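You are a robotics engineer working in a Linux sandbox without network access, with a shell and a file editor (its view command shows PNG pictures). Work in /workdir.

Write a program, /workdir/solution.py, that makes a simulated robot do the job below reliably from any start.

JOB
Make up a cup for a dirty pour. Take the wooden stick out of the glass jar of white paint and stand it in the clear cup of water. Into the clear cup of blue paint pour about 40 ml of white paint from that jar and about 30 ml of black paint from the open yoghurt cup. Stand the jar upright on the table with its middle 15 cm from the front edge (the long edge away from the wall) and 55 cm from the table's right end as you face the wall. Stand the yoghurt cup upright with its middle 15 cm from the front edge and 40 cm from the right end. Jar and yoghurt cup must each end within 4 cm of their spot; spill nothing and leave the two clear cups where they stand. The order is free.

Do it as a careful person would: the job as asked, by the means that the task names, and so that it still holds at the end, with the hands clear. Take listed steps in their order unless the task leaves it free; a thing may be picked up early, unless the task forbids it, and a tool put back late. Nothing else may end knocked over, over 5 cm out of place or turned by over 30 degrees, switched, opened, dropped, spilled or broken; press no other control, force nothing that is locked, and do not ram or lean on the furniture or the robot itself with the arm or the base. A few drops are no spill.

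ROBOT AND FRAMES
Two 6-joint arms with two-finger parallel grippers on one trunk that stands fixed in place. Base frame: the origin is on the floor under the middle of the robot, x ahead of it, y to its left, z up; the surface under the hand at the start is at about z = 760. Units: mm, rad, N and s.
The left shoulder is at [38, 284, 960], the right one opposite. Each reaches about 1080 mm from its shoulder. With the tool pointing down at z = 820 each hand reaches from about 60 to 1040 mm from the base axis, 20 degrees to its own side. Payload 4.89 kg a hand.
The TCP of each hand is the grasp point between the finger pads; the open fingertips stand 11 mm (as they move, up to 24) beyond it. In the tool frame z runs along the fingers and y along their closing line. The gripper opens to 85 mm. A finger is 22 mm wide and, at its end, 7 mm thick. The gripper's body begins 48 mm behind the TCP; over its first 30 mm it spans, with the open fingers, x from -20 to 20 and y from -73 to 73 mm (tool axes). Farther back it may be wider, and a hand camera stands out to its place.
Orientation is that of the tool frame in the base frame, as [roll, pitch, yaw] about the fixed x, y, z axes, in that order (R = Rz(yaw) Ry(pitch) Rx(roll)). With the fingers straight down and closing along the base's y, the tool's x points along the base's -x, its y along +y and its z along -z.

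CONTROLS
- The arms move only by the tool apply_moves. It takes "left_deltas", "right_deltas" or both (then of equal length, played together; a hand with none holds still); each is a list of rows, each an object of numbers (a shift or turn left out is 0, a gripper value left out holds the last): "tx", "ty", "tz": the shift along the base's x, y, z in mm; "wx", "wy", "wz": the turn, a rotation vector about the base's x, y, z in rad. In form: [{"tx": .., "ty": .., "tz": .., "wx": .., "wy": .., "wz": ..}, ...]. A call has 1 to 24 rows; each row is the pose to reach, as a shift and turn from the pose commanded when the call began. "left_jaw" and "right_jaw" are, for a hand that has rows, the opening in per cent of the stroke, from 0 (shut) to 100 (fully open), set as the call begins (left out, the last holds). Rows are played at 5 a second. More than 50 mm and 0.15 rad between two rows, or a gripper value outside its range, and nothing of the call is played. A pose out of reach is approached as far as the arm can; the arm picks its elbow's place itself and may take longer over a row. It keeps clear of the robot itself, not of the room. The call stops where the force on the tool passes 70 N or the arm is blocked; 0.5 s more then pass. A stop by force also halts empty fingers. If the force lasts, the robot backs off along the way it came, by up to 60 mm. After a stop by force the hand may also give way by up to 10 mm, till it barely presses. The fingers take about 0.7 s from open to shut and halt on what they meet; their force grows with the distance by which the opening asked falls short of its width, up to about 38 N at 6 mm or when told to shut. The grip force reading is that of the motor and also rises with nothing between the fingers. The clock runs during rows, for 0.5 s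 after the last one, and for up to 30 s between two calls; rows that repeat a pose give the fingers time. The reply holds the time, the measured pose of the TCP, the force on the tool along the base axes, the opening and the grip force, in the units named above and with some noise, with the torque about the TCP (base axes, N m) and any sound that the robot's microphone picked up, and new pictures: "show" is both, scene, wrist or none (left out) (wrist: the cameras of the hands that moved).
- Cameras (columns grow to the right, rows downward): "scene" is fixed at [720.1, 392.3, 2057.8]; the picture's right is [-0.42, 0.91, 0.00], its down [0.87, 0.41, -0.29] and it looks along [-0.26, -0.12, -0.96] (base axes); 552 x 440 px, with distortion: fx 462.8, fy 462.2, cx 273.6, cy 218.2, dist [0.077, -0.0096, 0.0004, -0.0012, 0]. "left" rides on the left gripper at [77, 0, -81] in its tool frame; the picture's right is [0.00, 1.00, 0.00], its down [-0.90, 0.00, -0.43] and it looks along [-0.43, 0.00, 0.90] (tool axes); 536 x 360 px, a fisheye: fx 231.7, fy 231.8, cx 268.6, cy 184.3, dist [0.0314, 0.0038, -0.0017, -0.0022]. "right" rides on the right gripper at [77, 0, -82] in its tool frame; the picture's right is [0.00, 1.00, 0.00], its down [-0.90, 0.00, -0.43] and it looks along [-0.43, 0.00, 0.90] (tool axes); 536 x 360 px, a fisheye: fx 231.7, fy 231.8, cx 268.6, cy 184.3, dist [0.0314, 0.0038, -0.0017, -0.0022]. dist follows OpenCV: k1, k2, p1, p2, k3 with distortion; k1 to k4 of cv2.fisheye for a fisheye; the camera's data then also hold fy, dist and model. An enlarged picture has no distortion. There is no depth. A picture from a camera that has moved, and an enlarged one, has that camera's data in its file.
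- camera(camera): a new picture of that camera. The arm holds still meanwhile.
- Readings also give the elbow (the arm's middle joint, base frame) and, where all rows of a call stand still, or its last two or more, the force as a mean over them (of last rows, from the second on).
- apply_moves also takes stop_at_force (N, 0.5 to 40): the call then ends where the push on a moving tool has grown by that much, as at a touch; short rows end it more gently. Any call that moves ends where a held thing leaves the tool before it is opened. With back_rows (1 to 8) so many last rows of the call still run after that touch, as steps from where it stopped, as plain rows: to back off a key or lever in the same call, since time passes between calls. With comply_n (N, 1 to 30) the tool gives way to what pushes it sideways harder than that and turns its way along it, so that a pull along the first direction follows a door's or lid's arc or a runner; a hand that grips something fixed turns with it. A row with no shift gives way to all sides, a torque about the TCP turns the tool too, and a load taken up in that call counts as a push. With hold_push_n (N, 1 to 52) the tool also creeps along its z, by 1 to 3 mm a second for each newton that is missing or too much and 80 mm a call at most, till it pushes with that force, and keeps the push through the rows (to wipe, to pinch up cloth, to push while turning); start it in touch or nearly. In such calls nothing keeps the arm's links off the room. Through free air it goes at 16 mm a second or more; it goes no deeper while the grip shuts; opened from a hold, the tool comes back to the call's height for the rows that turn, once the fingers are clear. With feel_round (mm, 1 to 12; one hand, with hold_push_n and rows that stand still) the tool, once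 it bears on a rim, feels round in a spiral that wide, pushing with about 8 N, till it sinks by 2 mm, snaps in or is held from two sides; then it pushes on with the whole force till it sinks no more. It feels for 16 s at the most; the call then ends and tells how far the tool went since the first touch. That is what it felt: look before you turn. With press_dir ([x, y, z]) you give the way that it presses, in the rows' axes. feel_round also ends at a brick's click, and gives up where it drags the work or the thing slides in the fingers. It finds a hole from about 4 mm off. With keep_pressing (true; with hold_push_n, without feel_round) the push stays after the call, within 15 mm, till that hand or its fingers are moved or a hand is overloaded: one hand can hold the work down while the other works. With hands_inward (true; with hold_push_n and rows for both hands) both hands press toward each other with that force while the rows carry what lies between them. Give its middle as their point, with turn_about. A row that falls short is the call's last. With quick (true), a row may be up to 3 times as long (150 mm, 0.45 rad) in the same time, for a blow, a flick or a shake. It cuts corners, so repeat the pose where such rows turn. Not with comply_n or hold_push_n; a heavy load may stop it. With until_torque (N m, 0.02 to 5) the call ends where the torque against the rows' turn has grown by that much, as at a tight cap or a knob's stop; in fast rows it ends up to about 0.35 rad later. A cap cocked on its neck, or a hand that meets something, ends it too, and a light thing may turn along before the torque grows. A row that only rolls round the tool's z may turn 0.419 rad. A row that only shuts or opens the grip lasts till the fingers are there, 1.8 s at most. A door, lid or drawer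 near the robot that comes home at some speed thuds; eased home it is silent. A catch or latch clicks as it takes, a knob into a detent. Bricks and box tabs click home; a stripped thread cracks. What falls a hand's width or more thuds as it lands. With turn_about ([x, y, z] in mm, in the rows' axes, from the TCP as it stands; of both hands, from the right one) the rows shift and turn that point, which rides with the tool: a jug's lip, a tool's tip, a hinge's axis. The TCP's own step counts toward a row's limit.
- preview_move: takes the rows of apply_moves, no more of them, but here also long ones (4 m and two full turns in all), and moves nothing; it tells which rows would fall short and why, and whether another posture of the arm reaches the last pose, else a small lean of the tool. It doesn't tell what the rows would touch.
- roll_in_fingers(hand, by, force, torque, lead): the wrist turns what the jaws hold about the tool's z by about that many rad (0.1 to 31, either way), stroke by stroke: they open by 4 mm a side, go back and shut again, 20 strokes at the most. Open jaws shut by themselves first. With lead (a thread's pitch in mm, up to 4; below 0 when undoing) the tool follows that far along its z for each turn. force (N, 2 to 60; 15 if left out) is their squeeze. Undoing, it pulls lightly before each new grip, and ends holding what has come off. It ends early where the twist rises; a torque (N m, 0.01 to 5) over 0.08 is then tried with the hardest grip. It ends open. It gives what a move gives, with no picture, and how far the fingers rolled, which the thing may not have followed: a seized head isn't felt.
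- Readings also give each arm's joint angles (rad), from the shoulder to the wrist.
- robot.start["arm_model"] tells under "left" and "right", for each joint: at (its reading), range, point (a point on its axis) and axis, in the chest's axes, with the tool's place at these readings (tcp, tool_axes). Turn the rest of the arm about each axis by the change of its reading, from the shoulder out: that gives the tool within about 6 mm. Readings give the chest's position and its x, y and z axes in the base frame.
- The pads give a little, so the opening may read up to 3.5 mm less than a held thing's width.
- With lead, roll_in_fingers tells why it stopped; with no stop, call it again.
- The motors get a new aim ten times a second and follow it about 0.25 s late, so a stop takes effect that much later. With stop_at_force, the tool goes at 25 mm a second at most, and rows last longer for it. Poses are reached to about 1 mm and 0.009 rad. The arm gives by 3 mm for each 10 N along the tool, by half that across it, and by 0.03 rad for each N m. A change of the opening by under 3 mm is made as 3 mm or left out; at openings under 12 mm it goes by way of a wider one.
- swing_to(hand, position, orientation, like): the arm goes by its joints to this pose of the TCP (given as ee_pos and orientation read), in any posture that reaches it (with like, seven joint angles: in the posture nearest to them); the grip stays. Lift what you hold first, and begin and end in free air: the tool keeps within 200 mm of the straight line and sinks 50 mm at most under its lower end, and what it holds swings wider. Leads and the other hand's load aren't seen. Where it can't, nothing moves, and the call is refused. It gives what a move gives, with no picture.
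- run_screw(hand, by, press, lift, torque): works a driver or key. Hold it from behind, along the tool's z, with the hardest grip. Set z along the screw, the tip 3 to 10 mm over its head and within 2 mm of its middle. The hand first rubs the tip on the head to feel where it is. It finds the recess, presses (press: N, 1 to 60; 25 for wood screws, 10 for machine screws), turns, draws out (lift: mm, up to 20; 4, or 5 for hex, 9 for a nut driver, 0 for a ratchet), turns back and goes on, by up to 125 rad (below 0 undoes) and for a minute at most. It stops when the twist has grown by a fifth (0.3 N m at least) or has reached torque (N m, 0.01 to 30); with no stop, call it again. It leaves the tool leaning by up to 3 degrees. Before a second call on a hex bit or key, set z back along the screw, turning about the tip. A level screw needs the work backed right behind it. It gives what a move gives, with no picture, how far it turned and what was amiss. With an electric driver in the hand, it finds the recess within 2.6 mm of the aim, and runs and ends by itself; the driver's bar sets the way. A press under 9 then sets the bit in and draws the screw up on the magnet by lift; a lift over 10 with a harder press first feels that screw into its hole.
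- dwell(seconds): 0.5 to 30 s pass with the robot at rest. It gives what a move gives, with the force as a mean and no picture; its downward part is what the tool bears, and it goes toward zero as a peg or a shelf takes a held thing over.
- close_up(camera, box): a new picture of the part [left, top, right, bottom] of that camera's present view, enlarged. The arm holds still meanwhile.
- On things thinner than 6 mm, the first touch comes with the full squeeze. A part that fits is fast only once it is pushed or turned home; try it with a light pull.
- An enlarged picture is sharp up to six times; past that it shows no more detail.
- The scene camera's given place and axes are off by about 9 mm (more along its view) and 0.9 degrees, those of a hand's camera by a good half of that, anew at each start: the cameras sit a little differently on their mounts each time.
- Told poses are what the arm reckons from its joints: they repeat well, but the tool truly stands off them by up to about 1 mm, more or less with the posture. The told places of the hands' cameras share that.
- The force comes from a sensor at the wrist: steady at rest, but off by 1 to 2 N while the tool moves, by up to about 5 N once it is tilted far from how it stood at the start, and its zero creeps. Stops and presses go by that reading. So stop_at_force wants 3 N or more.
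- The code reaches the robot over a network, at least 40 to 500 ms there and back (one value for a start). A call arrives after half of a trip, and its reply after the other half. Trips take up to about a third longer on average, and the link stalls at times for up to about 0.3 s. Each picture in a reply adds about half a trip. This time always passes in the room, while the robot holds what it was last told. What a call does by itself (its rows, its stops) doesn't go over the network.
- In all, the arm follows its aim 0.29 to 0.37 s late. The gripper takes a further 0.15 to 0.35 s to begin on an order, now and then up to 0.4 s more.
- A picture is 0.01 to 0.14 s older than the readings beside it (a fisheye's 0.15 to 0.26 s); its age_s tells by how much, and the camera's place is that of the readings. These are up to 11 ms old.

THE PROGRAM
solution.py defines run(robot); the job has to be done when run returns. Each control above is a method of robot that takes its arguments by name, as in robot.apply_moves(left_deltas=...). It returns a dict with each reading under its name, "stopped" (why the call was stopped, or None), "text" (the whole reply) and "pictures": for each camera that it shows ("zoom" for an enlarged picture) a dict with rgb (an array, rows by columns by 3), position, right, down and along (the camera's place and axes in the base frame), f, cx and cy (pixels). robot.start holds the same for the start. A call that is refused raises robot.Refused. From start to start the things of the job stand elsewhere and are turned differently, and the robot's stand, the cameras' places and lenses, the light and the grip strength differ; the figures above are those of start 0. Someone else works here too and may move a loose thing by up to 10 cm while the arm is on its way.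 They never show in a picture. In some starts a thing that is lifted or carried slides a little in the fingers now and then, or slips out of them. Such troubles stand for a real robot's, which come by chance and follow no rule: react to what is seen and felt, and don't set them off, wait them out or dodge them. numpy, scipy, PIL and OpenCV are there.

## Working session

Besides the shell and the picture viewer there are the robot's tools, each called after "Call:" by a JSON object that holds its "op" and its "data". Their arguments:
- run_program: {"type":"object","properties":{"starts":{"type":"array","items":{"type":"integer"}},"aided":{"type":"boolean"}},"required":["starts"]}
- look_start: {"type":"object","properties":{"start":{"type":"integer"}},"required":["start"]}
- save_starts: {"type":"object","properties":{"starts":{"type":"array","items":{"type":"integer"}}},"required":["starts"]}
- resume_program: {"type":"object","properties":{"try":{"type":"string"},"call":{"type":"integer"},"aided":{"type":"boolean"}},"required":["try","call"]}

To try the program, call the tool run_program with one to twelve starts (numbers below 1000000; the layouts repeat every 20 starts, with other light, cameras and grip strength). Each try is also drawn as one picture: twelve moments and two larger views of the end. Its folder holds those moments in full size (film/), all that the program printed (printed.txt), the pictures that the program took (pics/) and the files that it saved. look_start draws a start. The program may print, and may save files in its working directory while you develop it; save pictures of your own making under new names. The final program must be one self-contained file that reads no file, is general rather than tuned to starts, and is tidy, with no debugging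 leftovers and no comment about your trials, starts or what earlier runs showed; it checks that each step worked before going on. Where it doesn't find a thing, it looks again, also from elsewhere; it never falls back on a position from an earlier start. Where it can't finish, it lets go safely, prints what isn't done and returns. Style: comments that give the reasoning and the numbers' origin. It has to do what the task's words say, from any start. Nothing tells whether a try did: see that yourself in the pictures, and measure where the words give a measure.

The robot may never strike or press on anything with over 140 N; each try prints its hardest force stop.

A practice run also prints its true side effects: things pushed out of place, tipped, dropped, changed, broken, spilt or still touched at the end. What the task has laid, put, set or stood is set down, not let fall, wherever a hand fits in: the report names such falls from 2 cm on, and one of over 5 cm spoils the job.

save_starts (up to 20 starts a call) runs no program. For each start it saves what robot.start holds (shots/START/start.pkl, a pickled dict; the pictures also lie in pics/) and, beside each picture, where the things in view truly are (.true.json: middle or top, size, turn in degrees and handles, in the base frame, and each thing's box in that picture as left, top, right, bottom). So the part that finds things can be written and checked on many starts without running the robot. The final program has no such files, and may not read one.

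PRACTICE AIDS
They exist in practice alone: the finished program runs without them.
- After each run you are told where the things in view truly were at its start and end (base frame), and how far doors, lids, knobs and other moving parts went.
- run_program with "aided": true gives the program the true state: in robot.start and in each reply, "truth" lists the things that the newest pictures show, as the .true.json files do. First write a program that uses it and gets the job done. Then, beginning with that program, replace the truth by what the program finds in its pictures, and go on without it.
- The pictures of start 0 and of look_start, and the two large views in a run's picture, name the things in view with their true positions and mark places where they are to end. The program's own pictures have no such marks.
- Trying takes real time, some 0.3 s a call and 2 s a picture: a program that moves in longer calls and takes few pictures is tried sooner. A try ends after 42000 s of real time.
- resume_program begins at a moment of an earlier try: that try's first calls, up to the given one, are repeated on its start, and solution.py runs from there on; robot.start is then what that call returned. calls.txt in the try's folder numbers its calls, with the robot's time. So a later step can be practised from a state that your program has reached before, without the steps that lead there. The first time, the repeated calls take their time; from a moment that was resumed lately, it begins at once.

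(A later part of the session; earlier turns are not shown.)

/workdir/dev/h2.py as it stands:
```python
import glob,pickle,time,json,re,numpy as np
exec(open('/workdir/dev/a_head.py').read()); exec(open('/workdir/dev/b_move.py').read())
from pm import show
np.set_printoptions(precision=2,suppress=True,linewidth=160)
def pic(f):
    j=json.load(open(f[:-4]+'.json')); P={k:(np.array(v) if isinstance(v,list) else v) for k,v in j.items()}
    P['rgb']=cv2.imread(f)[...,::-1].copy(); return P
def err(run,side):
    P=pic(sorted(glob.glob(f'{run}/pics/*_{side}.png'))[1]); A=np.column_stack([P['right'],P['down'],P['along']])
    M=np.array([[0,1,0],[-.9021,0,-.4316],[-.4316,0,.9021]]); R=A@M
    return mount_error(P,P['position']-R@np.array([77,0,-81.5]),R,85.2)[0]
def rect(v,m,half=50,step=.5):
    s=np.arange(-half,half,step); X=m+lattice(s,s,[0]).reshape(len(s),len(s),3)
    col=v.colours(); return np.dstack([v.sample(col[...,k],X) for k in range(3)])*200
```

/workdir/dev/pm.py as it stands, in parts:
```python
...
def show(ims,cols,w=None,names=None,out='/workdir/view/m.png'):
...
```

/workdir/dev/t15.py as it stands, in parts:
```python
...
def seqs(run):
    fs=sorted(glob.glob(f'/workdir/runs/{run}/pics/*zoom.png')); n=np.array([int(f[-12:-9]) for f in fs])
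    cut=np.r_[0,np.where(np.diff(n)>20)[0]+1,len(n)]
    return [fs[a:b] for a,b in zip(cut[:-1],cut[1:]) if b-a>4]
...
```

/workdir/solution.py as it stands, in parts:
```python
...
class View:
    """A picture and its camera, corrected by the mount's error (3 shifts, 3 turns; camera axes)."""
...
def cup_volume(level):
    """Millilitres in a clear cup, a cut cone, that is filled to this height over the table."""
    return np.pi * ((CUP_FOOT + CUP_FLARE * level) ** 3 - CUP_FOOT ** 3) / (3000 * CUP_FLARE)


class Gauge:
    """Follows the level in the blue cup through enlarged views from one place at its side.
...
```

Call:
{"op": "run_program", "data": {"starts": [68,69,70,71,72,73,74,75,77,78,79,80]}}

```text
start 68: the program ran to its end; ended at 302 s after 279 calls; force stops 0; side effects: none; picture: runs/032_start68/film.png
truly, at the start (base frame, mm): stir stick middle [741.0, 131.0, 824.0], turned -99.0 degrees; mixing cup middle [471.0, 227.0, 801.0], turned 31.0 degrees; paint jar middle [743.0, 140.0, 802.0], turned -90.0 degrees; cup of blue middle [556.0, -76.0, 801.0], turned 115.0 degrees; table front strip top [415.0, 350.0, 760.0], turned -90.0 degrees; yoghurt cup middle [872.0, 102.0, 788.0], turned -90.0 degrees; small riser cup middle [679.0, 453.0, 780.0], turned -90.0 degrees; flower painting middle [781.0, 377.0, 805.0], turned -91.0 degrees; small riser cup middle [676.0, 305.0, 780.0], turned -90.0 degrees; round drip tray middle [775.0, 381.0, 770.0], turned -90.0 degrees; small riser cup middle [882.0, 301.0, 780.0], turned -90.0 degrees; nozzle cap middle [722.0, 683.0, 767.0], turned -66.0 degrees; kitchen scale tare button middle [744.0, -365.0, 779.0], slid to -0.0 (shut 0.0, open 2.0)
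truly, at the end (base frame, mm): stir stick middle [471.0, 208.0, 822.0], turned -90.0 degrees; mixing cup middle [471.0, 227.0, 801.0], turned 31.0 degrees; paint jar middle [425.0, 51.0, 802.0], turned -70.0 degrees; cup of blue middle [556.0, -76.0, 801.0], turned 115.0 degrees; table front strip top [415.0, 350.0, 760.0], turned -90.0 degrees; yoghurt cup middle [427.0, -98.0, 788.0], turned -72.0 degrees; kitchen scale tare button middle [744.0, -365.0, 779.0], slid to -0.0 (shut 0.0, open 2.0); pulling string middle [709.0, 80.0, 761.0]; spare string middle [815.0, -153.0, 761.0]
truly, parts that move: kitchen scale tare button slides from 0 (shut) to 2 (open) mm: -0 at the start, -0 to -0 on the way, -0 at the end
Done: 28 ml of 30 poured from the yoghurt cup, which stands 1 mm from its spot.
Done: 41 ml of 40 poured from the jar, which stands 1 mm from its spot.

start 69: the program ran to its end; ended at 354 s after 261 calls; force stops 0; side effects: none; picture: runs/032_start69/film.png
truly, at the start (base frame, mm): stir stick middle [791.0, 81.0, 824.0], turned -99.0 degrees; mixing cup middle [546.0, 174.0, 801.0], turned 15.0 degrees; paint jar middle [793.0, 90.0, 802.0], turned -90.0 degrees; cup of blue middle [599.0, -121.0, 801.0], turned 100.0 degrees; table front strip top [465.0, 300.0, 760.0], turned -90.0 degrees; yoghurt cup middle [922.0, 52.0, 788.0], turned -90.0 degrees; pulling string middle [759.0, 30.0, 761.0]; small riser cup middle [726.0, 255.0, 780.0], turned -90.0 degrees
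truly, at the end (base frame, mm): stir stick middle [543.0, 155.0, 822.0], turned -89.0 degrees; mixing cup middle [546.0, 174.0, 801.0], turned 15.0 degrees; paint jar middle [475.0, 0.0, 802.0], turned -67.0 degrees; cup of blue middle [599.0, -121.0, 801.0], turned 100.0 degrees; table front strip top [465.0, 300.0, 760.0], turned -90.0 degrees; yoghurt cup middle [476.0, -150.0, 788.0], turned -72.0 degrees; kitchen scale tare button middle [794.0, -415.0, 779.0], slid to -0.0 (shut 0.0, open 2.0); pulling string middle [759.0, 30.0, 761.0]; spare string middle [865.0, -203.0, 761.0]
truly, parts that move: kitchen scale tare button slides from 0 (shut) to 2 (open) mm: -0 at the start, -0 to -0 on the way, -0 at the end
Done: 30 ml of 30 poured from the yoghurt cup, which stands 0 mm from its spot.
Done: 42 ml of 40 poured from the jar, which stands 2 mm from its spot.

start 70: the program ran to its end; ended at 356 s after 263 calls; force stops 0; side effects: none; picture: runs/032_start70/film.png
truly, at the start (base frame, mm): stir stick middle [791.0, 80.0, 824.0], turned -99.0 degrees; mixing cup middle [556.0, 162.0, 801.0], turned 92.0 degrees; paint jar middle [793.0, 89.0, 802.0], turned -90.0 degrees; cup of blue middle [670.0, -172.0, 801.0], turned -118.0 degrees; table front strip top [465.0, 300.0, 760.0], turned -90.0 degrees; yoghurt cup middle [922.0, 52.0, 788.0], turned -90.0 degrees; small riser cup middle [726.0, 255.0, 780.0], turned -90.0 degrees; small riser cup middle [729.0, 403.0, 780.0], turned -90.0 degrees; pulling string middle [759.0, 30.0, 761.0]; flower painting middle [831.0, 327.0, 805.0], turned -91.0 degrees
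truly, at the end (base frame, mm): stir stick middle [556.0, 143.0, 822.0], turned -89.0 degrees; mixing cup middle [556.0, 162.0, 801.0], turned 92.0 degrees; paint jar middle [477.0, -2.0, 802.0], turned -70.0 degrees; cup of blue middle [670.0, -172.0, 801.0], turned -118.0 degrees; table front strip top [465.0, 300.0, 760.0], turned -90.0 degrees; yoghurt cup middle [478.0, -152.0, 788.0], turned -72.0 degrees; kitchen scale tare button middle [794.0, -415.0, 779.0], slid to -0.0 (shut 0.0, open 2.0); pulling string middle [759.0, 30.0, 761.0]; spare string middle [865.0, -203.0, 761.0]
truly, parts that move: kitchen scale tare button slides from 0 (shut) to 2 (open) mm: -0 at the start, -0 to -0 on the way, -0 at the end
Done: 30 ml of 30 poured from the yoghurt cup, which stands 1 mm from its spot.
Done: 40 ml of 40 poured from the jar, which stands 1 mm from its spot.

start 71: the program ran to its end; ended at 322 s after 289 calls; force stops 0; side effects: none; picture: runs/032_start71/film.png
truly, at the start (base frame, mm): stir stick middle [841.0, 30.0, 824.0], turned -99.0 degrees; mixing cup middle [600.0, 111.0, 801.0], turned -11.0 degrees; paint jar middle [843.0, 39.0, 802.0], turned -90.0 degrees; cup of blue middle [690.0, -240.0, 801.0], turned -6.0 degrees; table front strip top [515.0, 250.0, 760.0], turned -90.0 degrees; yoghurt cup middle [972.0, 2.0, 788.0], turned -90.0 degrees; small riser cup middle [779.0, 353.0, 780.0], turned -90.0 degrees; small riser cup middle [776.0, 205.0, 780.0], turned -90.0 degrees; flower painting middle [881.0, 277.0, 805.0], turned -91.0 degrees
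truly, at the end (base frame, mm): stir stick middle [598.0, 92.0, 822.0], turned -89.0 degrees; mixing cup middle [600.0, 111.0, 801.0], turned -11.0 degrees; paint jar middle [529.0, -51.0, 802.0], turned -66.0 degrees; cup of blue middle [690.0, -240.0, 801.0], turned -6.0 degrees; table front strip top [515.0, 250.0, 760.0], turned -90.0 degrees; yoghurt cup middle [531.0, -200.0, 788.0], turned -72.0 degrees; kitchen scale tare button middle [844.0, -465.0, 779.0], slid to -0.0 (shut 0.0, open 2.0); pulling string middle [809.0, -20.0, 761.0]; spare string middle [915.0, -253.0, 761.0]
truly, parts that move: kitchen scale tare button slides from 0 (shut) to 2 (open) mm: -0 at the start, -0 to -0 on the way, -0 at the end
Done: 31 ml of 30 poured from the yoghurt cup, which stands 1 mm from its spot.
Done: 40 ml of 40 poured from the jar, which stands 1 mm from its spot.

start 72: the program ran to its end; ended at 328 s after 273 calls; force stops 0; side effects: none; picture: runs/032_start72/film.png
truly, at the start (base frame, mm): stir stick middle [791.0, 80.0, 824.0], turned -99.0 degrees; mixing cup middle [518.0, 180.0, 801.0], turned 55.0 degrees; paint jar middle [793.0, 89.0, 802.0], turned -90.0 degrees; cup of blue middle [583.0, -223.0, 801.0], turned -89.0 degrees; table front strip top [465.0, 300.0, 760.0], turned -90.0 degrees; yoghurt cup middle [922.0, 52.0, 788.0], turned -90.0 degrees; small riser cup middle [726.0, 255.0, 780.0], turned -90.0 degrees; kitchen scale tare button middle [794.0, -415.0, 779.0], slid to -0.0 (shut 0.0, open 2.0); flower painting middle [831.0, 327.0, 805.0], turned -91.0 degrees; small riser cup middle [729.0, 403.0, 780.0], turned -90.0 degrees; spare string middle [865.0, -203.0, 761.0]; kitchen scale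 middle [880.0, -360.0, 769.0], turned -90.0 degrees; round drip tray middle [825.0, 331.0, 770.0], turned -90.0 degrees; pulling string middle [759.0, 30.0, 761.0]
truly, at the end (base frame, mm): stir stick middle [519.0, 161.0, 822.0], turned -91.0 degrees; mixing cup middle [518.0, 180.0, 801.0], turned 55.0 degrees; paint jar middle [478.0, -4.0, 802.0], turned -69.0 degrees; cup of blue middle [583.0, -223.0, 801.0], turned -89.0 degrees; table front strip top [465.0, 300.0, 760.0], turned -90.0 degrees; yoghurt cup middle [479.0, -154.0, 788.0], turned -73.0 degrees; kitchen scale tare button middle [794.0, -415.0, 779.0], slid to -0.0 (shut 0.0, open 2.0); pulling string middle [759.0, 30.0, 761.0]; spare string middle [865.0, -203.0, 761.0]
truly, parts that move: kitchen scale tare button slides from 0 (shut) to 2 (open) mm: -0 at the start, -0 to -0 on the way, -0 at the end
Done: 29 ml of 30 poured from the yoghurt cup, which stands 1 mm from its spot.
Done: 39 ml of 40 poured from the jar, which stands 2 mm from its spot.

start 73: the program ran to its end; ended at 401 s after 277 calls; force stops 0; side effects: none; picture: runs/032_start73/film.png
truly, at the start (base frame, mm): stir stick middle [741.0, 80.0, 824.0], turned -99.0 degrees; mixing cup middle [470.0, 185.0, 801.0], turned -6.0 degrees; paint jar middle [743.0, 89.0, 802.0], turned -90.0 degrees; cup of blue middle [620.0, -272.0, 801.0], turned -138.0 degrees; table front strip top [415.0, 300.0, 760.0], turned -90.0 degrees; yoghurt cup middle [872.0, 52.0, 788.0], turned -90.0 degrees; small riser cup middle [676.0, 255.0, 780.0], turned -90.0 degrees; small riser cup middle [679.0, 403.0, 780.0], turned -90.0 degrees; flower painting middle [781.0, 327.0, 805.0], turned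 -91.0 degrees
truly, at the end (base frame, mm): stir stick middle [471.0, 166.0, 822.0], turned -91.0 degrees; mixing cup middle [470.0, 185.0, 801.0], turned -6.0 degrees; paint jar middle [427.0, -2.0, 802.0], turned -69.0 degrees; cup of blue middle [620.0, -272.0, 801.0], turned -138.0 degrees; table front strip top [415.0, 300.0, 760.0], turned -90.0 degrees; yoghurt cup middle [428.0, -152.0, 788.0], turned -74.0 degrees; kitchen scale tare button middle [744.0, -415.0, 779.0], slid to -0.0 (shut 0.0, open 2.0); pulling string middle [709.0, 30.0, 761.0]; spare string middle [815.0, -203.0, 761.0]
truly, parts that move: kitchen scale tare button slides from 0 (shut) to 2 (open) mm: -0 at the start, -0 to -0 on the way, -0 at the end
Done: 30 ml of 30 poured from the yoghurt cup, which stands 0 mm from its spot.
Done: 41 ml of 40 poured from the jar, which stands 1 mm from its spot.

start 74: the program ran to its end; ended at 406 s after 262 calls; force stops 0; side effects: none; picture: runs/032_start74/film.png
truly, at the start (base frame, mm): stir stick middle [791.0, 80.0, 824.0], turned -99.0 degrees; mixing cup middle [516.0, 185.0, 801.0], turned 21.0 degrees; paint jar middle [793.0, 89.0, 802.0], turned -90.0 degrees; cup of blue middle [609.0, -220.0, 801.0], turned -71.0 degrees; table front strip top [465.0, 300.0, 760.0], turned -90.0 degrees; yoghurt cup middle [922.0, 52.0, 788.0], turned -90.0 degrees
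truly, at the end (base frame, mm): stir stick middle [518.0, 166.0, 822.0], turned -90.0 degrees; mixing cup middle [516.0, 185.0, 801.0], turned 21.0 degrees; paint jar middle [481.0, -3.0, 802.0], turned -66.0 degrees; cup of blue middle [609.0, -220.0, 801.0], turned -71.0 degrees; table front strip top [465.0, 300.0, 760.0], turned -90.0 degrees; yoghurt cup middle [483.0, -151.0, 788.0], turned -73.0 degrees; kitchen scale tare button middle [794.0, -415.0, 779.0], slid to -0.0 (shut 0.0, open 2.0); pulling string middle [759.0, 30.0, 761.0]; spare string middle [865.0, -203.0, 761.0]
truly, parts that move: kitchen scale tare button slides from 0 (shut) to 2 (open) mm: -0 at the start, -0 to -0 on the way, -0 at the end
Done: 31 ml of 30 poured from the yoghurt cup, which stands 1 mm from its spot.
Done: 43 ml of 40 poured from the jar, which stands 1 mm from its spot.

start 75: the program ran to its end; ended at 368 s after 268 calls; force stops 0; side effects: none; picture: runs/032_start75/film.png
truly, at the start (base frame, mm): stir stick middle [741.0, 80.0, 824.0], turned -99.0 degrees; mixing cup middle [496.0, 174.0, 801.0], turned -59.0 degrees; paint jar middle [743.0, 89.0, 802.0], turned -90.0 degrees; cup of blue middle [546.0, -280.0, 801.0], turned 143.0 degrees; table front strip top [415.0, 300.0, 760.0], turned -90.0 degrees; yoghurt cup middle [872.0, 52.0, 788.0], turned -90.0 degrees; flower painting middle [781.0, 327.0, 805.0], turned -91.0 degrees; small riser cup middle [679.0, 403.0, 780.0], turned -90.0 degrees; small riser cup middle [676.0, 255.0, 780.0], turned -90.0 degrees; round drip tray middle [775.0, 331.0, 770.0], turned -90.0 degrees; small riser cup middle [882.0, 251.0, 780.0], turned -90.0 degrees
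truly, at the end (base frame, mm): stir stick middle [496.0, 155.0, 822.0], turned -93.0 degrees; mixing cup middle [496.0, 174.0, 801.0], turned -59.0 degrees; paint jar middle [430.0, -4.0, 802.0], turned -67.0 degrees; cup of blue middle [546.0, -280.0, 801.0], turned 143.0 degrees; table front strip top [415.0, 300.0, 760.0], turned -90.0 degrees; yoghurt cup middle [431.0, -153.0, 788.0], turned -73.0 degrees; kitchen scale tare button middle [744.0, -415.0, 779.0], slid to -0.0 (shut 0.0, open 2.0); pulling string middle [709.0, 30.0, 761.0]; spare string middle [815.0, -203.0, 761.0]
truly, parts that move: kitchen scale tare button slides from 0 (shut) to 2 (open) mm: -0 at the start, -0 to -0 on the way, -0 at the end
Done: 32 ml of 30 poured from the yoghurt cup, which stands 1 mm from its spot.
Done: 45 ml of 40 poured from the jar, which stands 1 mm from its spot.

start 77: the program ran to its end; ended at 321 s after 282 calls; force stops 0; side effects: none; picture: runs/032_start77/film.png
truly, at the start (base frame, mm): stir stick middle [841.0, 131.0, 824.0], turned -99.0 degrees; mixing cup middle [561.0, 220.0, 801.0], turned 90.0 degrees; paint jar middle [843.0, 140.0, 802.0], turned -90.0 degrees; cup of blue middle [660.0, -157.0, 801.0], turned 72.0 degrees; table front strip top [515.0, 350.0, 760.0], turned -90.0 degrees; yoghurt cup middle [972.0, 102.0, 788.0], turned -90.0 degrees; small riser cup middle [776.0, 305.0, 780.0], turned -90.0 degrees; small riser cup middle [779.0, 453.0, 780.0], turned -90.0 degrees; flower painting middle [881.0, 377.0, 805.0], turned -91.0 degrees; round drip tray middle [875.0, 381.0, 770.0], turned -90.0 degrees
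truly, at the end (base frame, mm): stir stick middle [559.0, 201.0, 822.0], turned -90.0 degrees; mixing cup middle [561.0, 220.0, 801.0], turned 90.0 degrees; paint jar middle [526.0, 49.0, 802.0], turned -68.0 degrees; cup of blue middle [660.0, -157.0, 801.0], turned 72.0 degrees; table front strip top [515.0, 350.0, 760.0], turned -90.0 degrees; yoghurt cup middle [527.0, -101.0, 788.0], turned -74.0 degrees; kitchen scale tare button middle [844.0, -365.0, 779.0], slid to -0.0 (shut 0.0, open 2.0); pulling string middle [809.0, 80.0, 761.0]; spare string middle [915.0, -153.0, 761.0]
truly, parts that move: kitchen scale tare button slides from 0 (shut) to 2 (open) mm: -0 at the start, -0 to -0 on the way, -0 at the end
Done: 27 ml of 30 poured from the yoghurt cup, which stands 1 mm from its spot.
Done: 39 ml of 40 poured from the jar, which stands 2 mm from its spot.

start 78: the program ran to its end; ended at 345 s after 282 calls; force stops 0; side effects: none; picture: runs/032_start78/film.png
truly, at the start (base frame, mm): stir stick middle [841.0, 80.0, 824.0], turned -99.0 degrees; mixing cup middle [602.0, 173.0, 801.0], turned -98.0 degrees; paint jar middle [843.0, 89.0, 802.0], turned -90.0 degrees; cup of blue middle [655.0, -215.0, 801.0], turned 80.0 degrees; table front strip top [515.0, 300.0, 760.0], turned -90.0 degrees; yoghurt cup middle [972.0, 52.0, 788.0], turned -90.0 degrees
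truly, at the end (base frame, mm): stir stick middle [603.0, 154.0, 822.0], turned -90.0 degrees; mixing cup middle [602.0, 173.0, 801.0], turned -98.0 degrees; paint jar middle [526.0, 3.0, 802.0], turned -67.0 degrees; cup of blue middle [655.0, -215.0, 801.0], turned 80.0 degrees; table front strip top [515.0, 300.0, 760.0], turned -90.0 degrees; yoghurt cup middle [528.0, -143.0, 788.0], turned -72.0 degrees; kitchen scale tare button middle [844.0, -415.0, 779.0], slid to -0.0 (shut 0.0, open 2.0); pulling string middle [809.0, 30.0, 761.0]; spare string middle [915.0, -203.0, 761.0]
truly, parts that move: kitchen scale tare button slides from 0 (shut) to 2 (open) mm: -0 at the start, -0 to -0 on the way, -0 at the end
Done: 28 ml of 30 poured from the yoghurt cup, which stands 2 mm from its spot.
Done: 41 ml of 40 poured from the jar, which stands 2 mm from its spot.

start 79: the program ran to its end; ended at 295 s after 263 calls; force stops 0; side effects: none; picture: runs/032_start79/film.png
truly, at the start (base frame, mm): stir stick middle [791.0, 131.0, 824.0], turned -99.0 degrees; mixing cup middle [547.0, 228.0, 801.0], turned 101.0 degrees; paint jar middle [793.0, 140.0, 802.0], turned -90.0 degrees; cup of blue middle [622.0, -94.0, 801.0], turned -56.0 degrees; table front strip top [465.0, 350.0, 760.0], turned -90.0 degrees; yoghurt cup middle [922.0, 102.0, 788.0], turned -90.0 degrees; small riser cup middle [726.0, 305.0, 780.0], turned -90.0 degrees; small riser cup middle [729.0, 453.0, 780.0], turned -90.0 degrees; flower painting middle [831.0, 377.0, 805.0], turned -91.0 degrees
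truly, at the end (base frame, mm): stir stick middle [548.0, 209.0, 822.0], turned -91.0 degrees; mixing cup middle [547.0, 228.0, 801.0], turned 102.0 degrees; paint jar middle [483.0, 44.0, 802.0], turned -63.0 degrees; cup of blue middle [622.0, -94.0, 801.0], turned -56.0 degrees; table front strip top [465.0, 350.0, 760.0], turned -90.0 degrees; yoghurt cup middle [483.0, -103.0, 788.0], turned -73.0 degrees; kitchen scale tare button middle [794.0, -365.0, 779.0], slid to -0.0 (shut 0.0, open 2.0); pulling string middle [759.0, 80.0, 761.0]; spare string middle [865.0, -153.0, 761.0]
truly, parts that move: kitchen scale tare button slides from 0 (shut) to 2 (open) mm: -0 at the start, -0 to -0 on the way, -0 at the end
Done: 28 ml of 30 poured from the yoghurt cup, which stands 1 mm from its spot.
Done: 39 ml of 40 poured from the jar, which stands 3 mm from its spot.

start 80: the program ran to its end; ended at 368 s after 253 calls; force stops 0; side effects: none; picture: runs/032_start80/film.png
truly, at the start (base frame, mm): stir stick middle [741.0, 80.0, 824.0], turned -99.0 degrees; mixing cup middle [494.0, 199.0, 801.0], turned 76.0 degrees; paint jar middle [743.0, 89.0, 802.0], turned -90.0 degrees; cup of blue middle [519.0, -296.0, 801.0], turned 169.0 degrees; table front strip top [415.0, 300.0, 760.0], turned -90.0 degrees; yoghurt cup middle [872.0, 52.0, 788.0], turned -90.0 degrees; small riser cup middle [676.0, 255.0, 780.0], turned -90.0 degrees; small riser cup middle [679.0, 403.0, 780.0], turned -90.0 degrees; flower painting middle [781.0, 327.0, 805.0], turned -91.0 degrees
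truly, at the end (base frame, mm): stir stick middle [497.0, 180.0, 822.0], turned -90.0 degrees; mixing cup middle [494.0, 199.0, 801.0], turned 76.0 degrees; paint jar middle [432.0, -3.0, 802.0], turned -69.0 degrees; cup of blue middle [519.0, -296.0, 801.0], turned 169.0 degrees; table front strip top [415.0, 300.0, 760.0], turned -90.0 degrees; yoghurt cup middle [433.0, -152.0, 788.0], turned -73.0 degrees; kitchen scale tare button middle [744.0, -415.0, 779.0], slid to -0.0 (shut 0.0, open 2.0); pulling string middle [709.0, 30.0, 761.0]; spare string middle [815.0, -203.0, 761.0]
truly, parts that move: kitchen scale tare button slides from 0 (shut) to 2 (open) mm: -0 at the start, -0 to -0 on the way, -0 at the end
Done: 29 ml of 30 poured from the yoghurt cup, which stands 1 mm from its spot.
Done: 40 ml of 40 poured from the jar, which stands 1 mm from its spot.
```

```bash
cd /workdir/dev; md5sum ../solution.py; cat > ver.py <<'E'
from t15 import *
# start: blue cup, front strip middle, jar at end, yoghurt at end (all true values from the report)
T={68:((556,-76),(415,350),(425,51),(427,-98)),69:((599,-121),(465,300),(475,0),(476,-150)),70:((670,-172),(465,300),(477,-2),(478,-152)),
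71:((690,-240),(515,250),(529,-51),(531,-200)),72:((583,-223),(465,300),(478,-4),(479,-154)),73:((620,-272),(415,300),(427,-2),(428,-152)),
74:((609,-220),(465,300),(481,-3),(483,-151)),75:((546,-280),(415,300),(430,-4),(431,-153)),77:((660,-157),(515,350),(526,49),(527,-101)),
78:((655,-215),(515,300),(526,3),(528,-143)),79:((622,-94),(465,350),(483,44),(483,-103)),80:((519,-296),(415,300),(432,-3),(433,-152))}
rows=[]
for s,(c,strip,jar,yog) in T.items():
    run=f'032_start{s}'; e=err('/workdir/runs/'+run,'left'); S=seqs(run); c=np.array(c,float)
    fs=[S[0][0],S[0][-1],S[-1][0],S[-1][-1]]
    L=[Gauge(View(pic(f),e),c,False).line for f in fs]
    v=[cup_volume(L[0]-1.4)]+[cup_volume(l) for l in L[1:]]
    gj=np.array(strip)+(15,-300); gy=np.array(strip)+(15,-450)
    print(s,len(S),'lines',np.round(L,1),f'black {v[1]-v[0]:.0f}/{v[2]-v[0]:.0f} white {v[3]-v[2]:.0f}',f'off jar {np.hypot(*(gj-jar)):.0f} yog {np.hypot(*(gy-yog)):.0f}',flush=True)
    ims=[cv2.resize(pic(f)['rgb'],(250,250),interpolation=cv2.INTER_AREA) for f in (fs[0],fs[2],fs[3])]
    cv2.putText(ims[0],str(s),(4,18),0,.6,(255,0,0),2); rows.append(np.hstack(ims))
show([np.vstack([np.hstack(rows[i:i+2]) for i in range(0,12,2)])],1)
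E
timeout 550 python3 ver.py 2>&1 | grep -v '^gauge'
```

```text
2796eed7e87aff820b16a0e3e2e4e11f  ../solution.py
68 2 lines [37.2 46.1 46.2 59.8] black 29/29 white 42 off jar 5 yog 4
69 2 lines [34.3 44.5 44.4 58.3] black 32/31 white 42 off jar 5 yog 4
70 2 lines [32.9 43.2 43.  56.7] black 31/31 white 41 off jar 4 yog 3
71 2 lines [35.  44.9 44.7 58.5] black 31/30 white 42 off jar 1 yog 1
72 2 lines [32.5 41.6 41.6 55.5] black 28/28 white 41 off jar 4 yog 4
73 2 lines [33.1 43.3 43.2 57. ] black 31/31 white 42 off jar 4 yog 3
74 2 lines [33.2 43.3 43.6 57.6] black 31/32 white 42 off jar 3 yog 3
75 2 lines [35.6 45.9 46.  60.6] black 32/33 white 45 off jar 4 yog 3
77 2 lines [34.3 43.4 43.6 57.1] black 28/29 white 41 off jar 4 yog 3
78 2 lines [32.7 42.  41.8 55.7] black 29/28 white 41 off jar 5 yog 7
79 2 lines [34.3 43.3 43.3 57. ] black 28/28 white 41 off jar 7 yog 4
80 2 lines [33.4 42.5 42.4 56.3] black 28/28 white 42 off jar 4 yog 4
```

View /workdir/view/m.png

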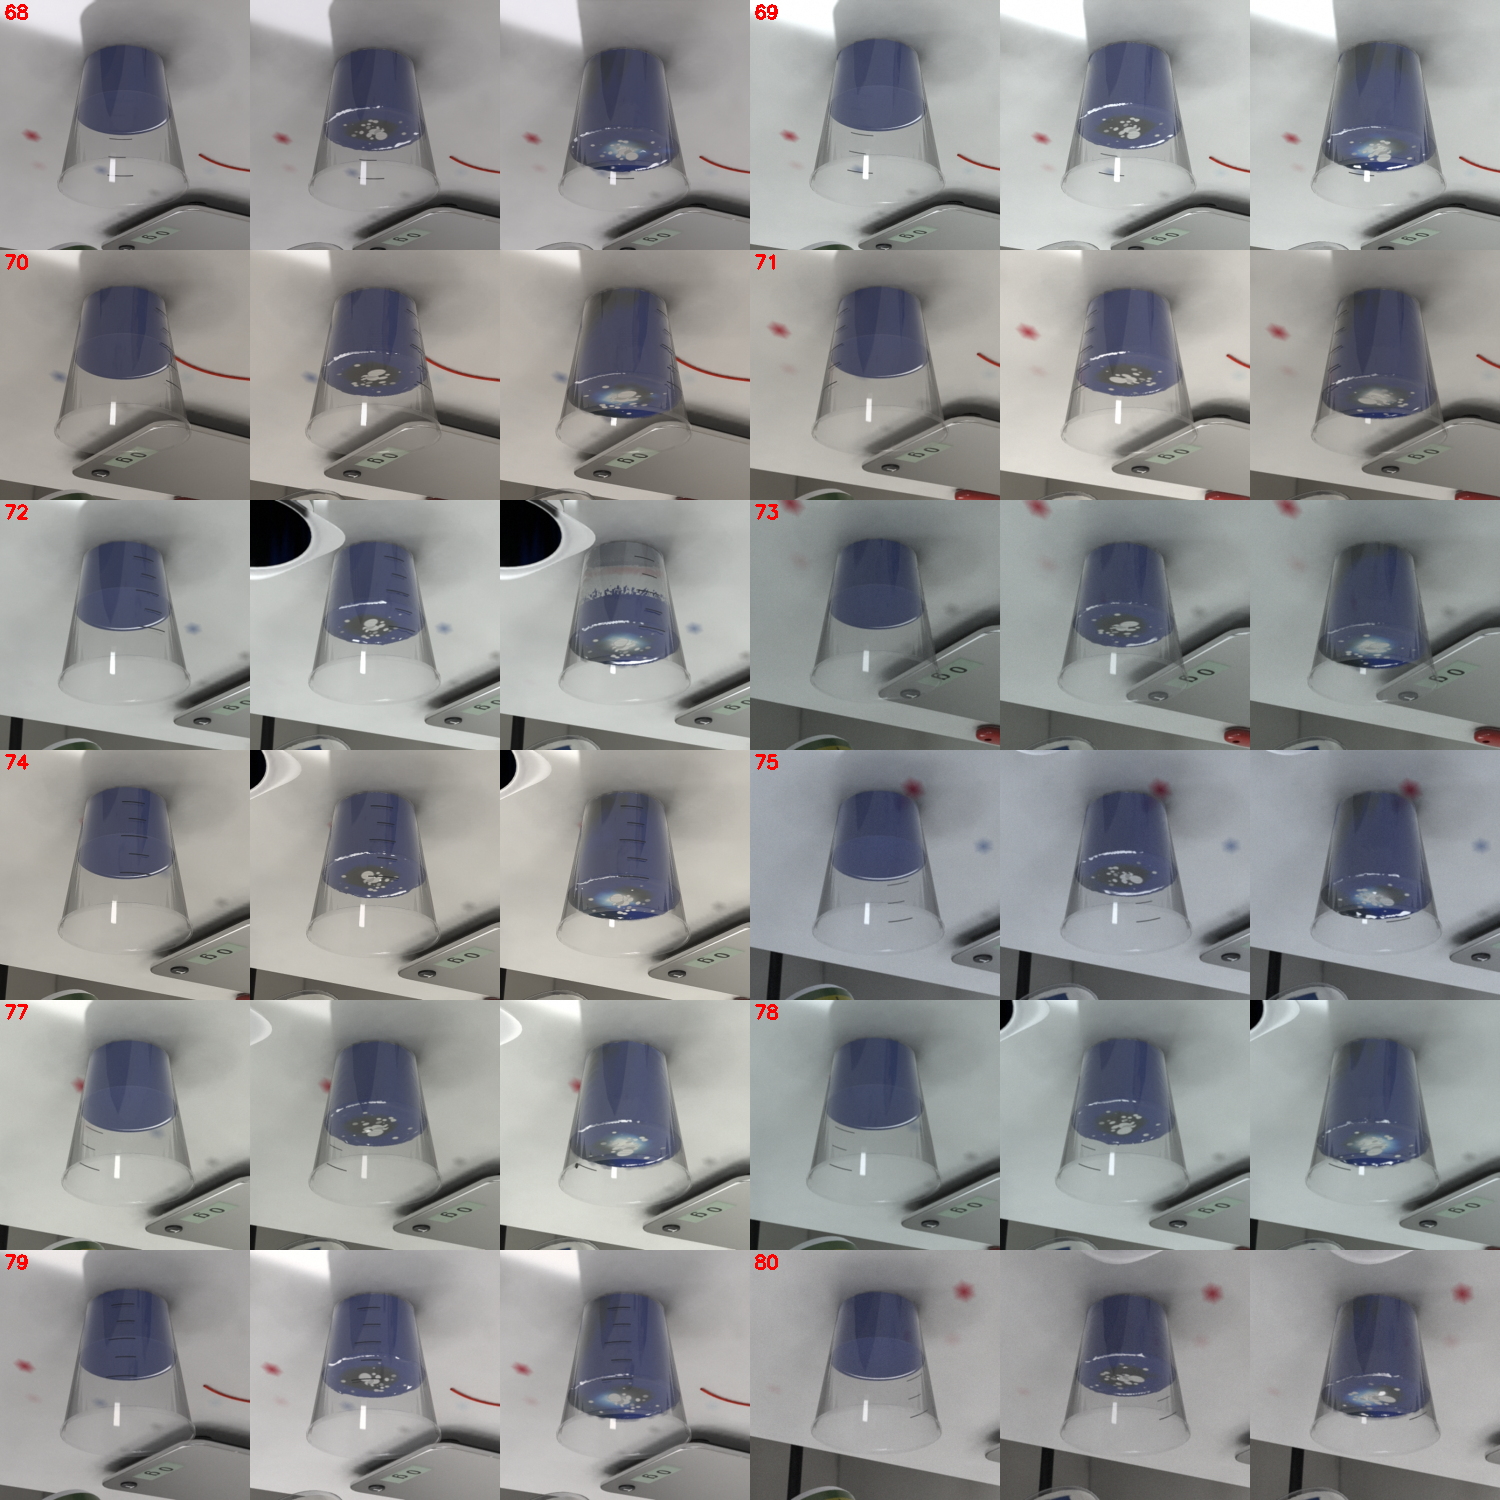

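View /workdir/runs/032_start68/film.png

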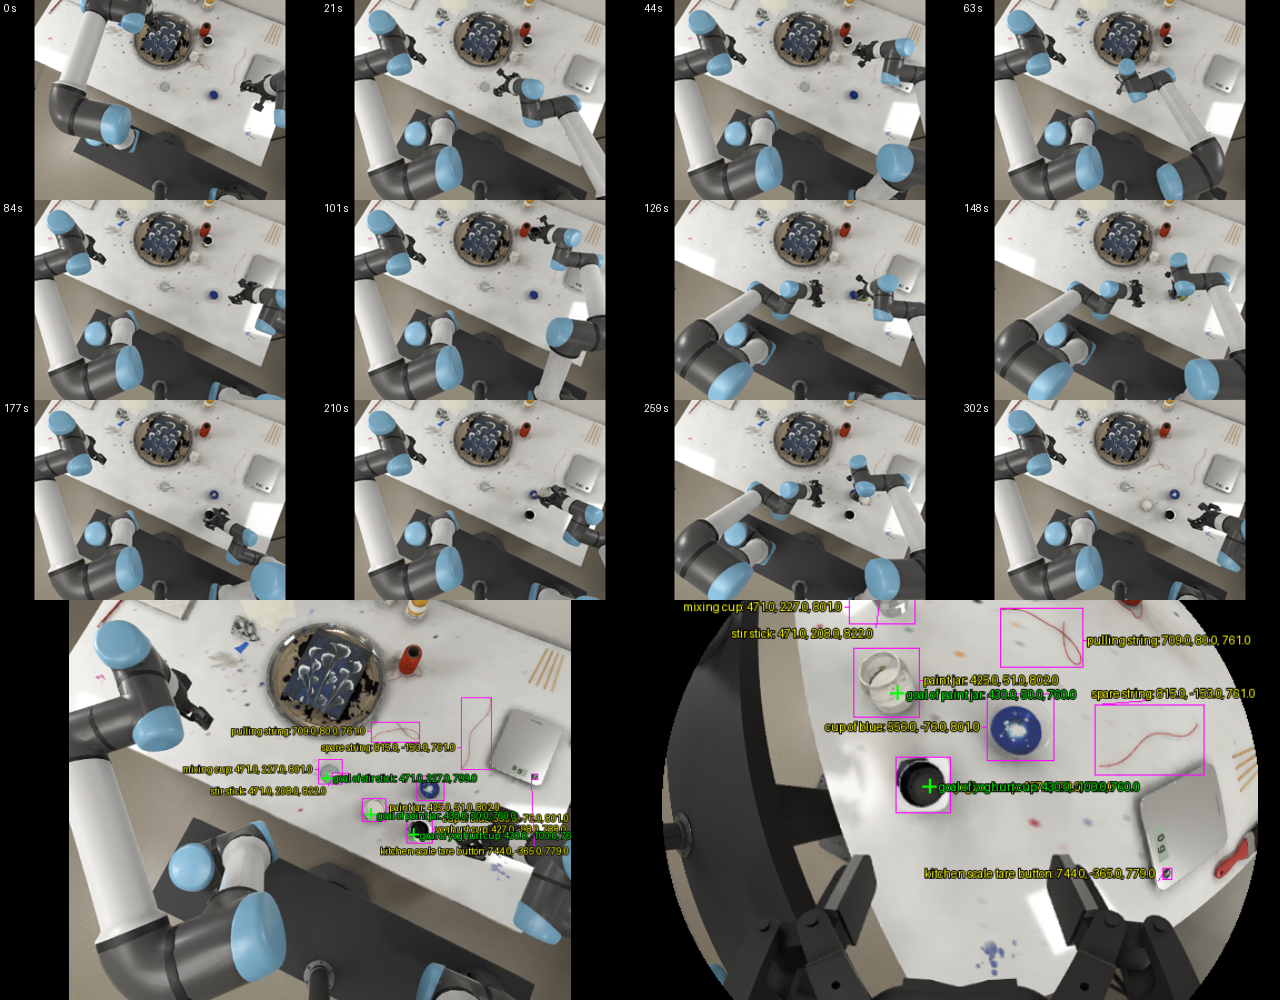

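Call:
{"op": "run_program", "data": {"starts": [81,82,83,84,85,86,87,96]}}

```text
start 81: the program ran to its end; ended at 345 s after 293 calls; force stops 0; side effects: none; picture: runs/033_start81/film.png
truly, at the start (base frame, mm): stir stick middle [791.0, 131.0, 824.0], turned -99.0 degrees; mixing cup middle [512.0, 219.0, 801.0], turned 51.0 degrees; paint jar middle [793.0, 140.0, 802.0], turned -90.0 degrees; cup of blue middle [590.0, -260.0, 801.0], turned 68.0 degrees; table front strip top [465.0, 350.0, 760.0], turned -90.0 degrees; yoghurt cup middle [922.0, 102.0, 788.0], turned -90.0 degrees; small riser cup middle [726.0, 305.0, 780.0], turned -90.0 degrees; small riser cup middle [729.0, 453.0, 780.0], turned -90.0 degrees; flower painting middle [831.0, 377.0, 805.0], turned -91.0 degrees; round drip tray middle [825.0, 381.0, 770.0], turned -90.0 degrees; kitchen scale tare button middle [794.0, -365.0, 779.0], slid to -0.0 (shut 0.0, open 2.0)
truly, at the end (base frame, mm): stir stick middle [511.0, 200.0, 822.0], turned -90.0 degrees; mixing cup middle [512.0, 219.0, 801.0], turned 51.0 degrees; paint jar middle [476.0, 46.0, 802.0], turned -64.0 degrees; cup of blue middle [590.0, -260.0, 801.0], turned 68.0 degrees; table front strip top [465.0, 350.0, 760.0], turned -90.0 degrees; yoghurt cup middle [478.0, -101.0, 788.0], turned -72.0 degrees; kitchen scale tare button middle [794.0, -365.0, 779.0], slid to -0.0 (shut 0.0, open 2.0); pulling string middle [759.0, 80.0, 761.0]; spare string middle [865.0, -153.0, 761.0]
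truly, parts that move: kitchen scale tare button slides from 0 (shut) to 2 (open) mm: -0 at the start, -0 to -0 on the way, -0 at the end
The stick: it slipped out of the fingers.
Done: 30 ml of 30 poured from the yoghurt cup, which stands 1 mm from its spot.
Done: 39 ml of 40 poured from the jar, which stands 1 mm from its spot.

start 82: the program ran to its end; ended at 367 s after 269 calls; force stops 0; side effects: none; picture: runs/033_start82/film.png
truly, at the start (base frame, mm): stir stick middle [791.0, 80.0, 824.0], turned -99.0 degrees; mixing cup middle [542.0, 193.0, 801.0], turned 113.0 degrees; paint jar middle [793.0, 89.0, 802.0], turned -90.0 degrees; cup of blue middle [602.0, -326.0, 801.0], turned 51.0 degrees; table front strip top [465.0, 300.0, 760.0], turned -90.0 degrees; yoghurt cup middle [922.0, 52.0, 788.0], turned -90.0 degrees; small riser cup middle [726.0, 255.0, 780.0], turned -90.0 degrees; small riser cup middle [729.0, 403.0, 780.0], turned -90.0 degrees; flower painting middle [831.0, 327.0, 805.0], turned -91.0 degrees; round drip tray middle [825.0, 331.0, 770.0], turned -90.0 degrees
truly, at the end (base frame, mm): stir stick middle [541.0, 174.0, 822.0], turned -89.0 degrees; mixing cup middle [542.0, 193.0, 801.0], turned 113.0 degrees; paint jar middle [475.0, -1.0, 802.0], turned -70.0 degrees; cup of blue middle [602.0, -326.0, 801.0], turned 51.0 degrees; table front strip top [465.0, 300.0, 760.0], turned -90.0 degrees; yoghurt cup middle [476.0, -151.0, 788.0], turned -73.0 degrees; kitchen scale tare button middle [794.0, -415.0, 779.0], slid to -0.0 (shut 0.0, open 2.0); pulling string middle [759.0, 30.0, 761.0]; spare string middle [865.0, -203.0, 761.0]
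truly, parts that move: kitchen scale tare button slides from 0 (shut) to 2 (open) mm: -0 at the start, -0 to -0 on the way, -0 at the end
Done: 30 ml of 30 poured from the yoghurt cup, which stands 1 mm from its spot.
Done: 43 ml of 40 poured from the jar, which stands 3 mm from its spot.

start 83: the program ran to its end; ended at 436 s after 290 calls; force stops 0; side effects: none; picture: runs/033_start83/film.png
truly, at the start (base frame, mm): stir stick middle [791.0, 130.0, 824.0], turned -99.0 degrees; mixing cup middle [553.0, 226.0, 801.0], turned 71.0 degrees; paint jar middle [793.0, 139.0, 802.0], turned -90.0 degrees; cup of blue middle [578.0, -135.0, 801.0], turned -165.0 degrees; table front strip top [465.0, 350.0, 760.0], turned -90.0 degrees; yoghurt cup middle [922.0, 102.0, 788.0], turned -90.0 degrees; small riser cup middle [726.0, 305.0, 780.0], turned -90.0 degrees; small riser cup middle [729.0, 453.0, 780.0], turned -90.0 degrees; flower painting middle [831.0, 377.0, 805.0], turned -91.0 degrees; round drip tray middle [825.0, 381.0, 770.0], turned -90.0 degrees
truly, at the end (base frame, mm): stir stick middle [550.0, 207.0, 822.0], turned -89.0 degrees; mixing cup middle [553.0, 226.0, 801.0], turned 71.0 degrees; paint jar middle [477.0, 48.0, 802.0], turned -71.0 degrees; cup of blue middle [578.0, -135.0, 801.0], turned -165.0 degrees; table front strip top [465.0, 350.0, 760.0], turned -90.0 degrees; yoghurt cup middle [478.0, -100.0, 788.0], turned -73.0 degrees; kitchen scale tare button middle [794.0, -365.0, 779.0], slid to -0.0 (shut 0.0, open 2.0); pulling string middle [759.0, 80.0, 761.0]; spare string middle [865.0, -153.0, 761.0]
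truly, parts that move: kitchen scale tare button slides from 0 (shut) to 2 (open) mm: -0 at the start, -0 to -0 on the way, -0 at the end
Done: 31 ml of 30 poured from the yoghurt cup, which stands 1 mm from its spot.
Done: 43 ml of 40 poured from the jar, which stands 0 mm from its spot.

start 84: the program ran to its end; ended at 296 s after 272 calls; force stops 0; side effects: none; picture: runs/033_start84/film.png
truly, at the start (base frame, mm): stir stick middle [791.0, 80.0, 824.0], turned -99.0 degrees; mixing cup middle [524.0, 160.0, 801.0], turned 172.0 degrees; paint jar middle [793.0, 89.0, 802.0], turned -90.0 degrees; cup of blue middle [615.0, -204.0, 801.0], turned -62.0 degrees; table front strip top [465.0, 300.0, 760.0], turned -90.0 degrees; yoghurt cup middle [900.0, 65.0, 788.0], turned 3.0 degrees; small riser cup middle [726.0, 255.0, 780.0], turned -90.0 degrees; kitchen scale tare button middle [794.0, -415.0, 779.0], slid to -0.0 (shut 0.0, open 2.0); small riser cup middle [729.0, 403.0, 780.0], turned -90.0 degrees; spare string middle [865.0, -203.0, 761.0]; kitchen scale middle [880.0, -360.0, 769.0], turned -90.0 degrees
truly, at the end (base frame, mm): stir stick middle [523.0, 141.0, 822.0], turned -90.0 degrees; mixing cup middle [524.0, 160.0, 801.0], turned 172.0 degrees; paint jar middle [476.0, -8.0, 802.0], turned -63.0 degrees; cup of blue middle [615.0, -204.0, 801.0], turned -62.0 degrees; table front strip top [465.0, 300.0, 760.0], turned -90.0 degrees; yoghurt cup middle [475.0, -155.0, 788.0], turned 10.0 degrees; kitchen scale tare button middle [794.0, -415.0, 779.0], slid to -0.0 (shut 0.0, open 2.0); pulling string middle [759.0, 30.0, 761.0]; spare string middle [865.0, -203.0, 761.0]
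truly, parts that move: kitchen scale tare button slides from 0 (shut) to 2 (open) mm: -0 at the start, -0 to -0 on the way, -0 at the end
Done: 28 ml of 30 poured from the yoghurt cup, which stands 1 mm from its spot.
Done: 42 ml of 40 poured from the jar, which stands 2 mm from its spot.

start 85: the program ran to its end; ended at 336 s after 265 calls; force stops 0; side effects: none; picture: runs/033_start85/film.png
truly, at the start (base frame, mm): stir stick middle [791.0, 130.0, 824.0], turned -99.0 degrees; mixing cup middle [533.0, 248.0, 801.0], turned -43.0 degrees; paint jar middle [793.0, 139.0, 802.0], turned -90.0 degrees; cup of blue middle [641.0, -134.0, 801.0], turned -18.0 degrees; table front strip top [465.0, 350.0, 760.0], turned -90.0 degrees; yoghurt cup middle [922.0, 102.0, 788.0], turned -90.0 degrees; small riser cup middle [726.0, 305.0, 780.0], turned -90.0 degrees
truly, at the end (base frame, mm): stir stick middle [533.0, 229.0, 822.0], turned -89.0 degrees; mixing cup middle [533.0, 248.0, 801.0], turned -43.0 degrees; paint jar middle [477.0, 48.0, 802.0], turned -62.0 degrees; cup of blue middle [641.0, -134.0, 801.0], turned -18.0 degrees; table front strip top [465.0, 350.0, 760.0], turned -90.0 degrees; yoghurt cup middle [479.0, -100.0, 788.0], turned -72.0 degrees; kitchen scale tare button middle [794.0, -365.0, 779.0], slid to -0.0 (shut 0.0, open 2.0); pulling string middle [759.0, 80.0, 761.0]; spare string middle [865.0, -153.0, 761.0]
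truly, parts that move: kitchen scale tare button slides from 0 (shut) to 2 (open) mm: -0 at the start, -0 to -0 on the way, -0 at the end
Done: 29 ml of 30 poured from the yoghurt cup, which stands 1 mm from its spot.
Done: 42 ml of 40 poured from the jar, which stands 2 mm from its spot.

start 86: the program ran to its end; ended at 352 s after 281 calls; force stops 0; side effects: none; picture: runs/033_start86/film.png
truly, at the start (base frame, mm): stir stick middle [791.0, 80.0, 824.0], turned -99.0 degrees; mixing cup middle [552.0, 176.0, 801.0], turned -154.0 degrees; paint jar middle [793.0, 89.0, 802.0], turned -90.0 degrees; cup of blue middle [662.0, -197.0, 801.0], turned -39.0 degrees; table front strip top [465.0, 300.0, 760.0], turned -90.0 degrees; yoghurt cup middle [922.0, 52.0, 788.0], turned -90.0 degrees; small riser cup middle [726.0, 255.0, 780.0], turned -90.0 degrees; small riser cup middle [729.0, 403.0, 780.0], turned -90.0 degrees; flower painting middle [831.0, 327.0, 805.0], turned -91.0 degrees
truly, at the end (base frame, mm): stir stick middle [552.0, 157.0, 822.0], turned -89.0 degrees; mixing cup middle [552.0, 176.0, 801.0], turned -154.0 degrees; paint jar middle [478.0, -6.0, 802.0], turned -66.0 degrees; cup of blue middle [662.0, -197.0, 801.0], turned -39.0 degrees; table front strip top [465.0, 300.0, 760.0], turned -90.0 degrees; yoghurt cup middle [479.0, -154.0, 788.0], turned -72.0 degrees; kitchen scale tare button middle [794.0, -415.0, 779.0], slid to -0.0 (shut 0.0, open 2.0); pulling string middle [759.0, 30.0, 761.0]; spare string middle [865.0, -203.0, 761.0]
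truly, parts that move: kitchen scale tare button slides from 0 (shut) to 2 (open) mm: -0 at the start, -0 to -0 on the way, -0 at the end
Done: 31 ml of 30 poured from the yoghurt cup, which stands 1 mm from its spot.
Done: 39 ml of 40 poured from the jar, which stands 1 mm from its spot.

start 87: the program ran to its end; ended at 333 s after 259 calls; force stops 0; side effects: none; picture: runs/033_start87/film.png
truly, at the start (base frame, mm): stir stick middle [741.0, 80.0, 824.0], turned -99.0 degrees; mixing cup middle [480.0, 180.0, 801.0], turned -90.0 degrees; paint jar middle [743.0, 89.0, 802.0], turned -90.0 degrees; cup of blue middle [620.0, -199.0, 801.0], turned 1.0 degrees; table front strip top [415.0, 300.0, 760.0], turned -90.0 degrees; yoghurt cup middle [872.0, 52.0, 788.0], turned -90.0 degrees; small riser cup middle [676.0, 255.0, 780.0], turned -90.0 degrees; small riser cup middle [679.0, 403.0, 780.0], turned -90.0 degrees; flower painting middle [781.0, 327.0, 805.0], turned -91.0 degrees; round drip tray middle [775.0, 331.0, 770.0], turned -90.0 degrees
truly, at the end (base frame, mm): stir stick middle [480.0, 161.0, 822.0], turned -89.0 degrees; mixing cup middle [480.0, 180.0, 801.0], turned -90.0 degrees; paint jar middle [429.0, -4.0, 802.0], turned -69.0 degrees; cup of blue middle [620.0, -199.0, 801.0], turned 1.0 degrees; table front strip top [415.0, 300.0, 760.0], turned -90.0 degrees; yoghurt cup middle [429.0, -154.0, 788.0], turned -72.0 degrees; kitchen scale tare button middle [744.0, -415.0, 779.0], slid to -0.0 (shut 0.0, open 2.0); pulling string middle [709.0, 30.0, 761.0]; spare string middle [815.0, -203.0, 761.0]
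truly, parts that move: kitchen scale tare button slides from 0 (shut) to 2 (open) mm: -0 at the start, -0 to -0 on the way, -0 at the end
Done: 32 ml of 30 poured from the yoghurt cup, which stands 1 mm from its spot.
Done: 40 ml of 40 poured from the jar, which stands 3 mm from its spot.

start 96: the program ran to its end; ended at 435 s after 264 calls; force stops 0; side effects: none; picture: runs/033_start96/film.png
truly, at the start (base frame, mm): stir stick middle [841.0, 130.0, 824.0], turned -99.0 degrees; mixing cup middle [588.0, 245.0, 801.0], turned -161.0 degrees; paint jar middle [843.0, 139.0, 802.0], turned -90.0 degrees; cup of blue middle [712.0, -192.0, 801.0], turned 90.0 degrees; table front strip top [515.0, 350.0, 760.0], turned -90.0 degrees; yoghurt cup middle [972.0, 102.0, 788.0], turned -90.0 degrees; small riser cup middle [776.0, 305.0, 780.0], turned -90.0 degrees; small riser cup middle [779.0, 453.0, 780.0], turned -90.0 degrees; flower painting middle [881.0, 377.0, 805.0], turned -91.0 degrees
truly, at the end (base frame, mm): stir stick middle [585.0, 226.0, 822.0], turned -89.0 degrees; mixing cup middle [588.0, 245.0, 801.0], turned -161.0 degrees; paint jar middle [526.0, 46.0, 802.0], turned -70.0 degrees; cup of blue middle [712.0, -192.0, 801.0], turned 90.0 degrees; table front strip top [515.0, 350.0, 760.0], turned -90.0 degrees; yoghurt cup middle [527.0, -104.0, 788.0], turned -73.0 degrees; kitchen scale tare button middle [844.0, -365.0, 779.0], slid to -0.0 (shut 0.0, open 2.0); pulling string middle [809.0, 80.0, 761.0]; spare string middle [915.0, -153.0, 761.0]
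truly, parts that move: kitchen scale tare button slides from 0 (shut) to 2 (open) mm: -0 at the start, -0 to -0 on the way, -0 at the end
Done: 28 ml of 30 poured from the yoghurt cup, which stands 1 mm from its spot.
Done: 44 ml of 40 poured from the jar, which stands 2 mm from its spot.
```

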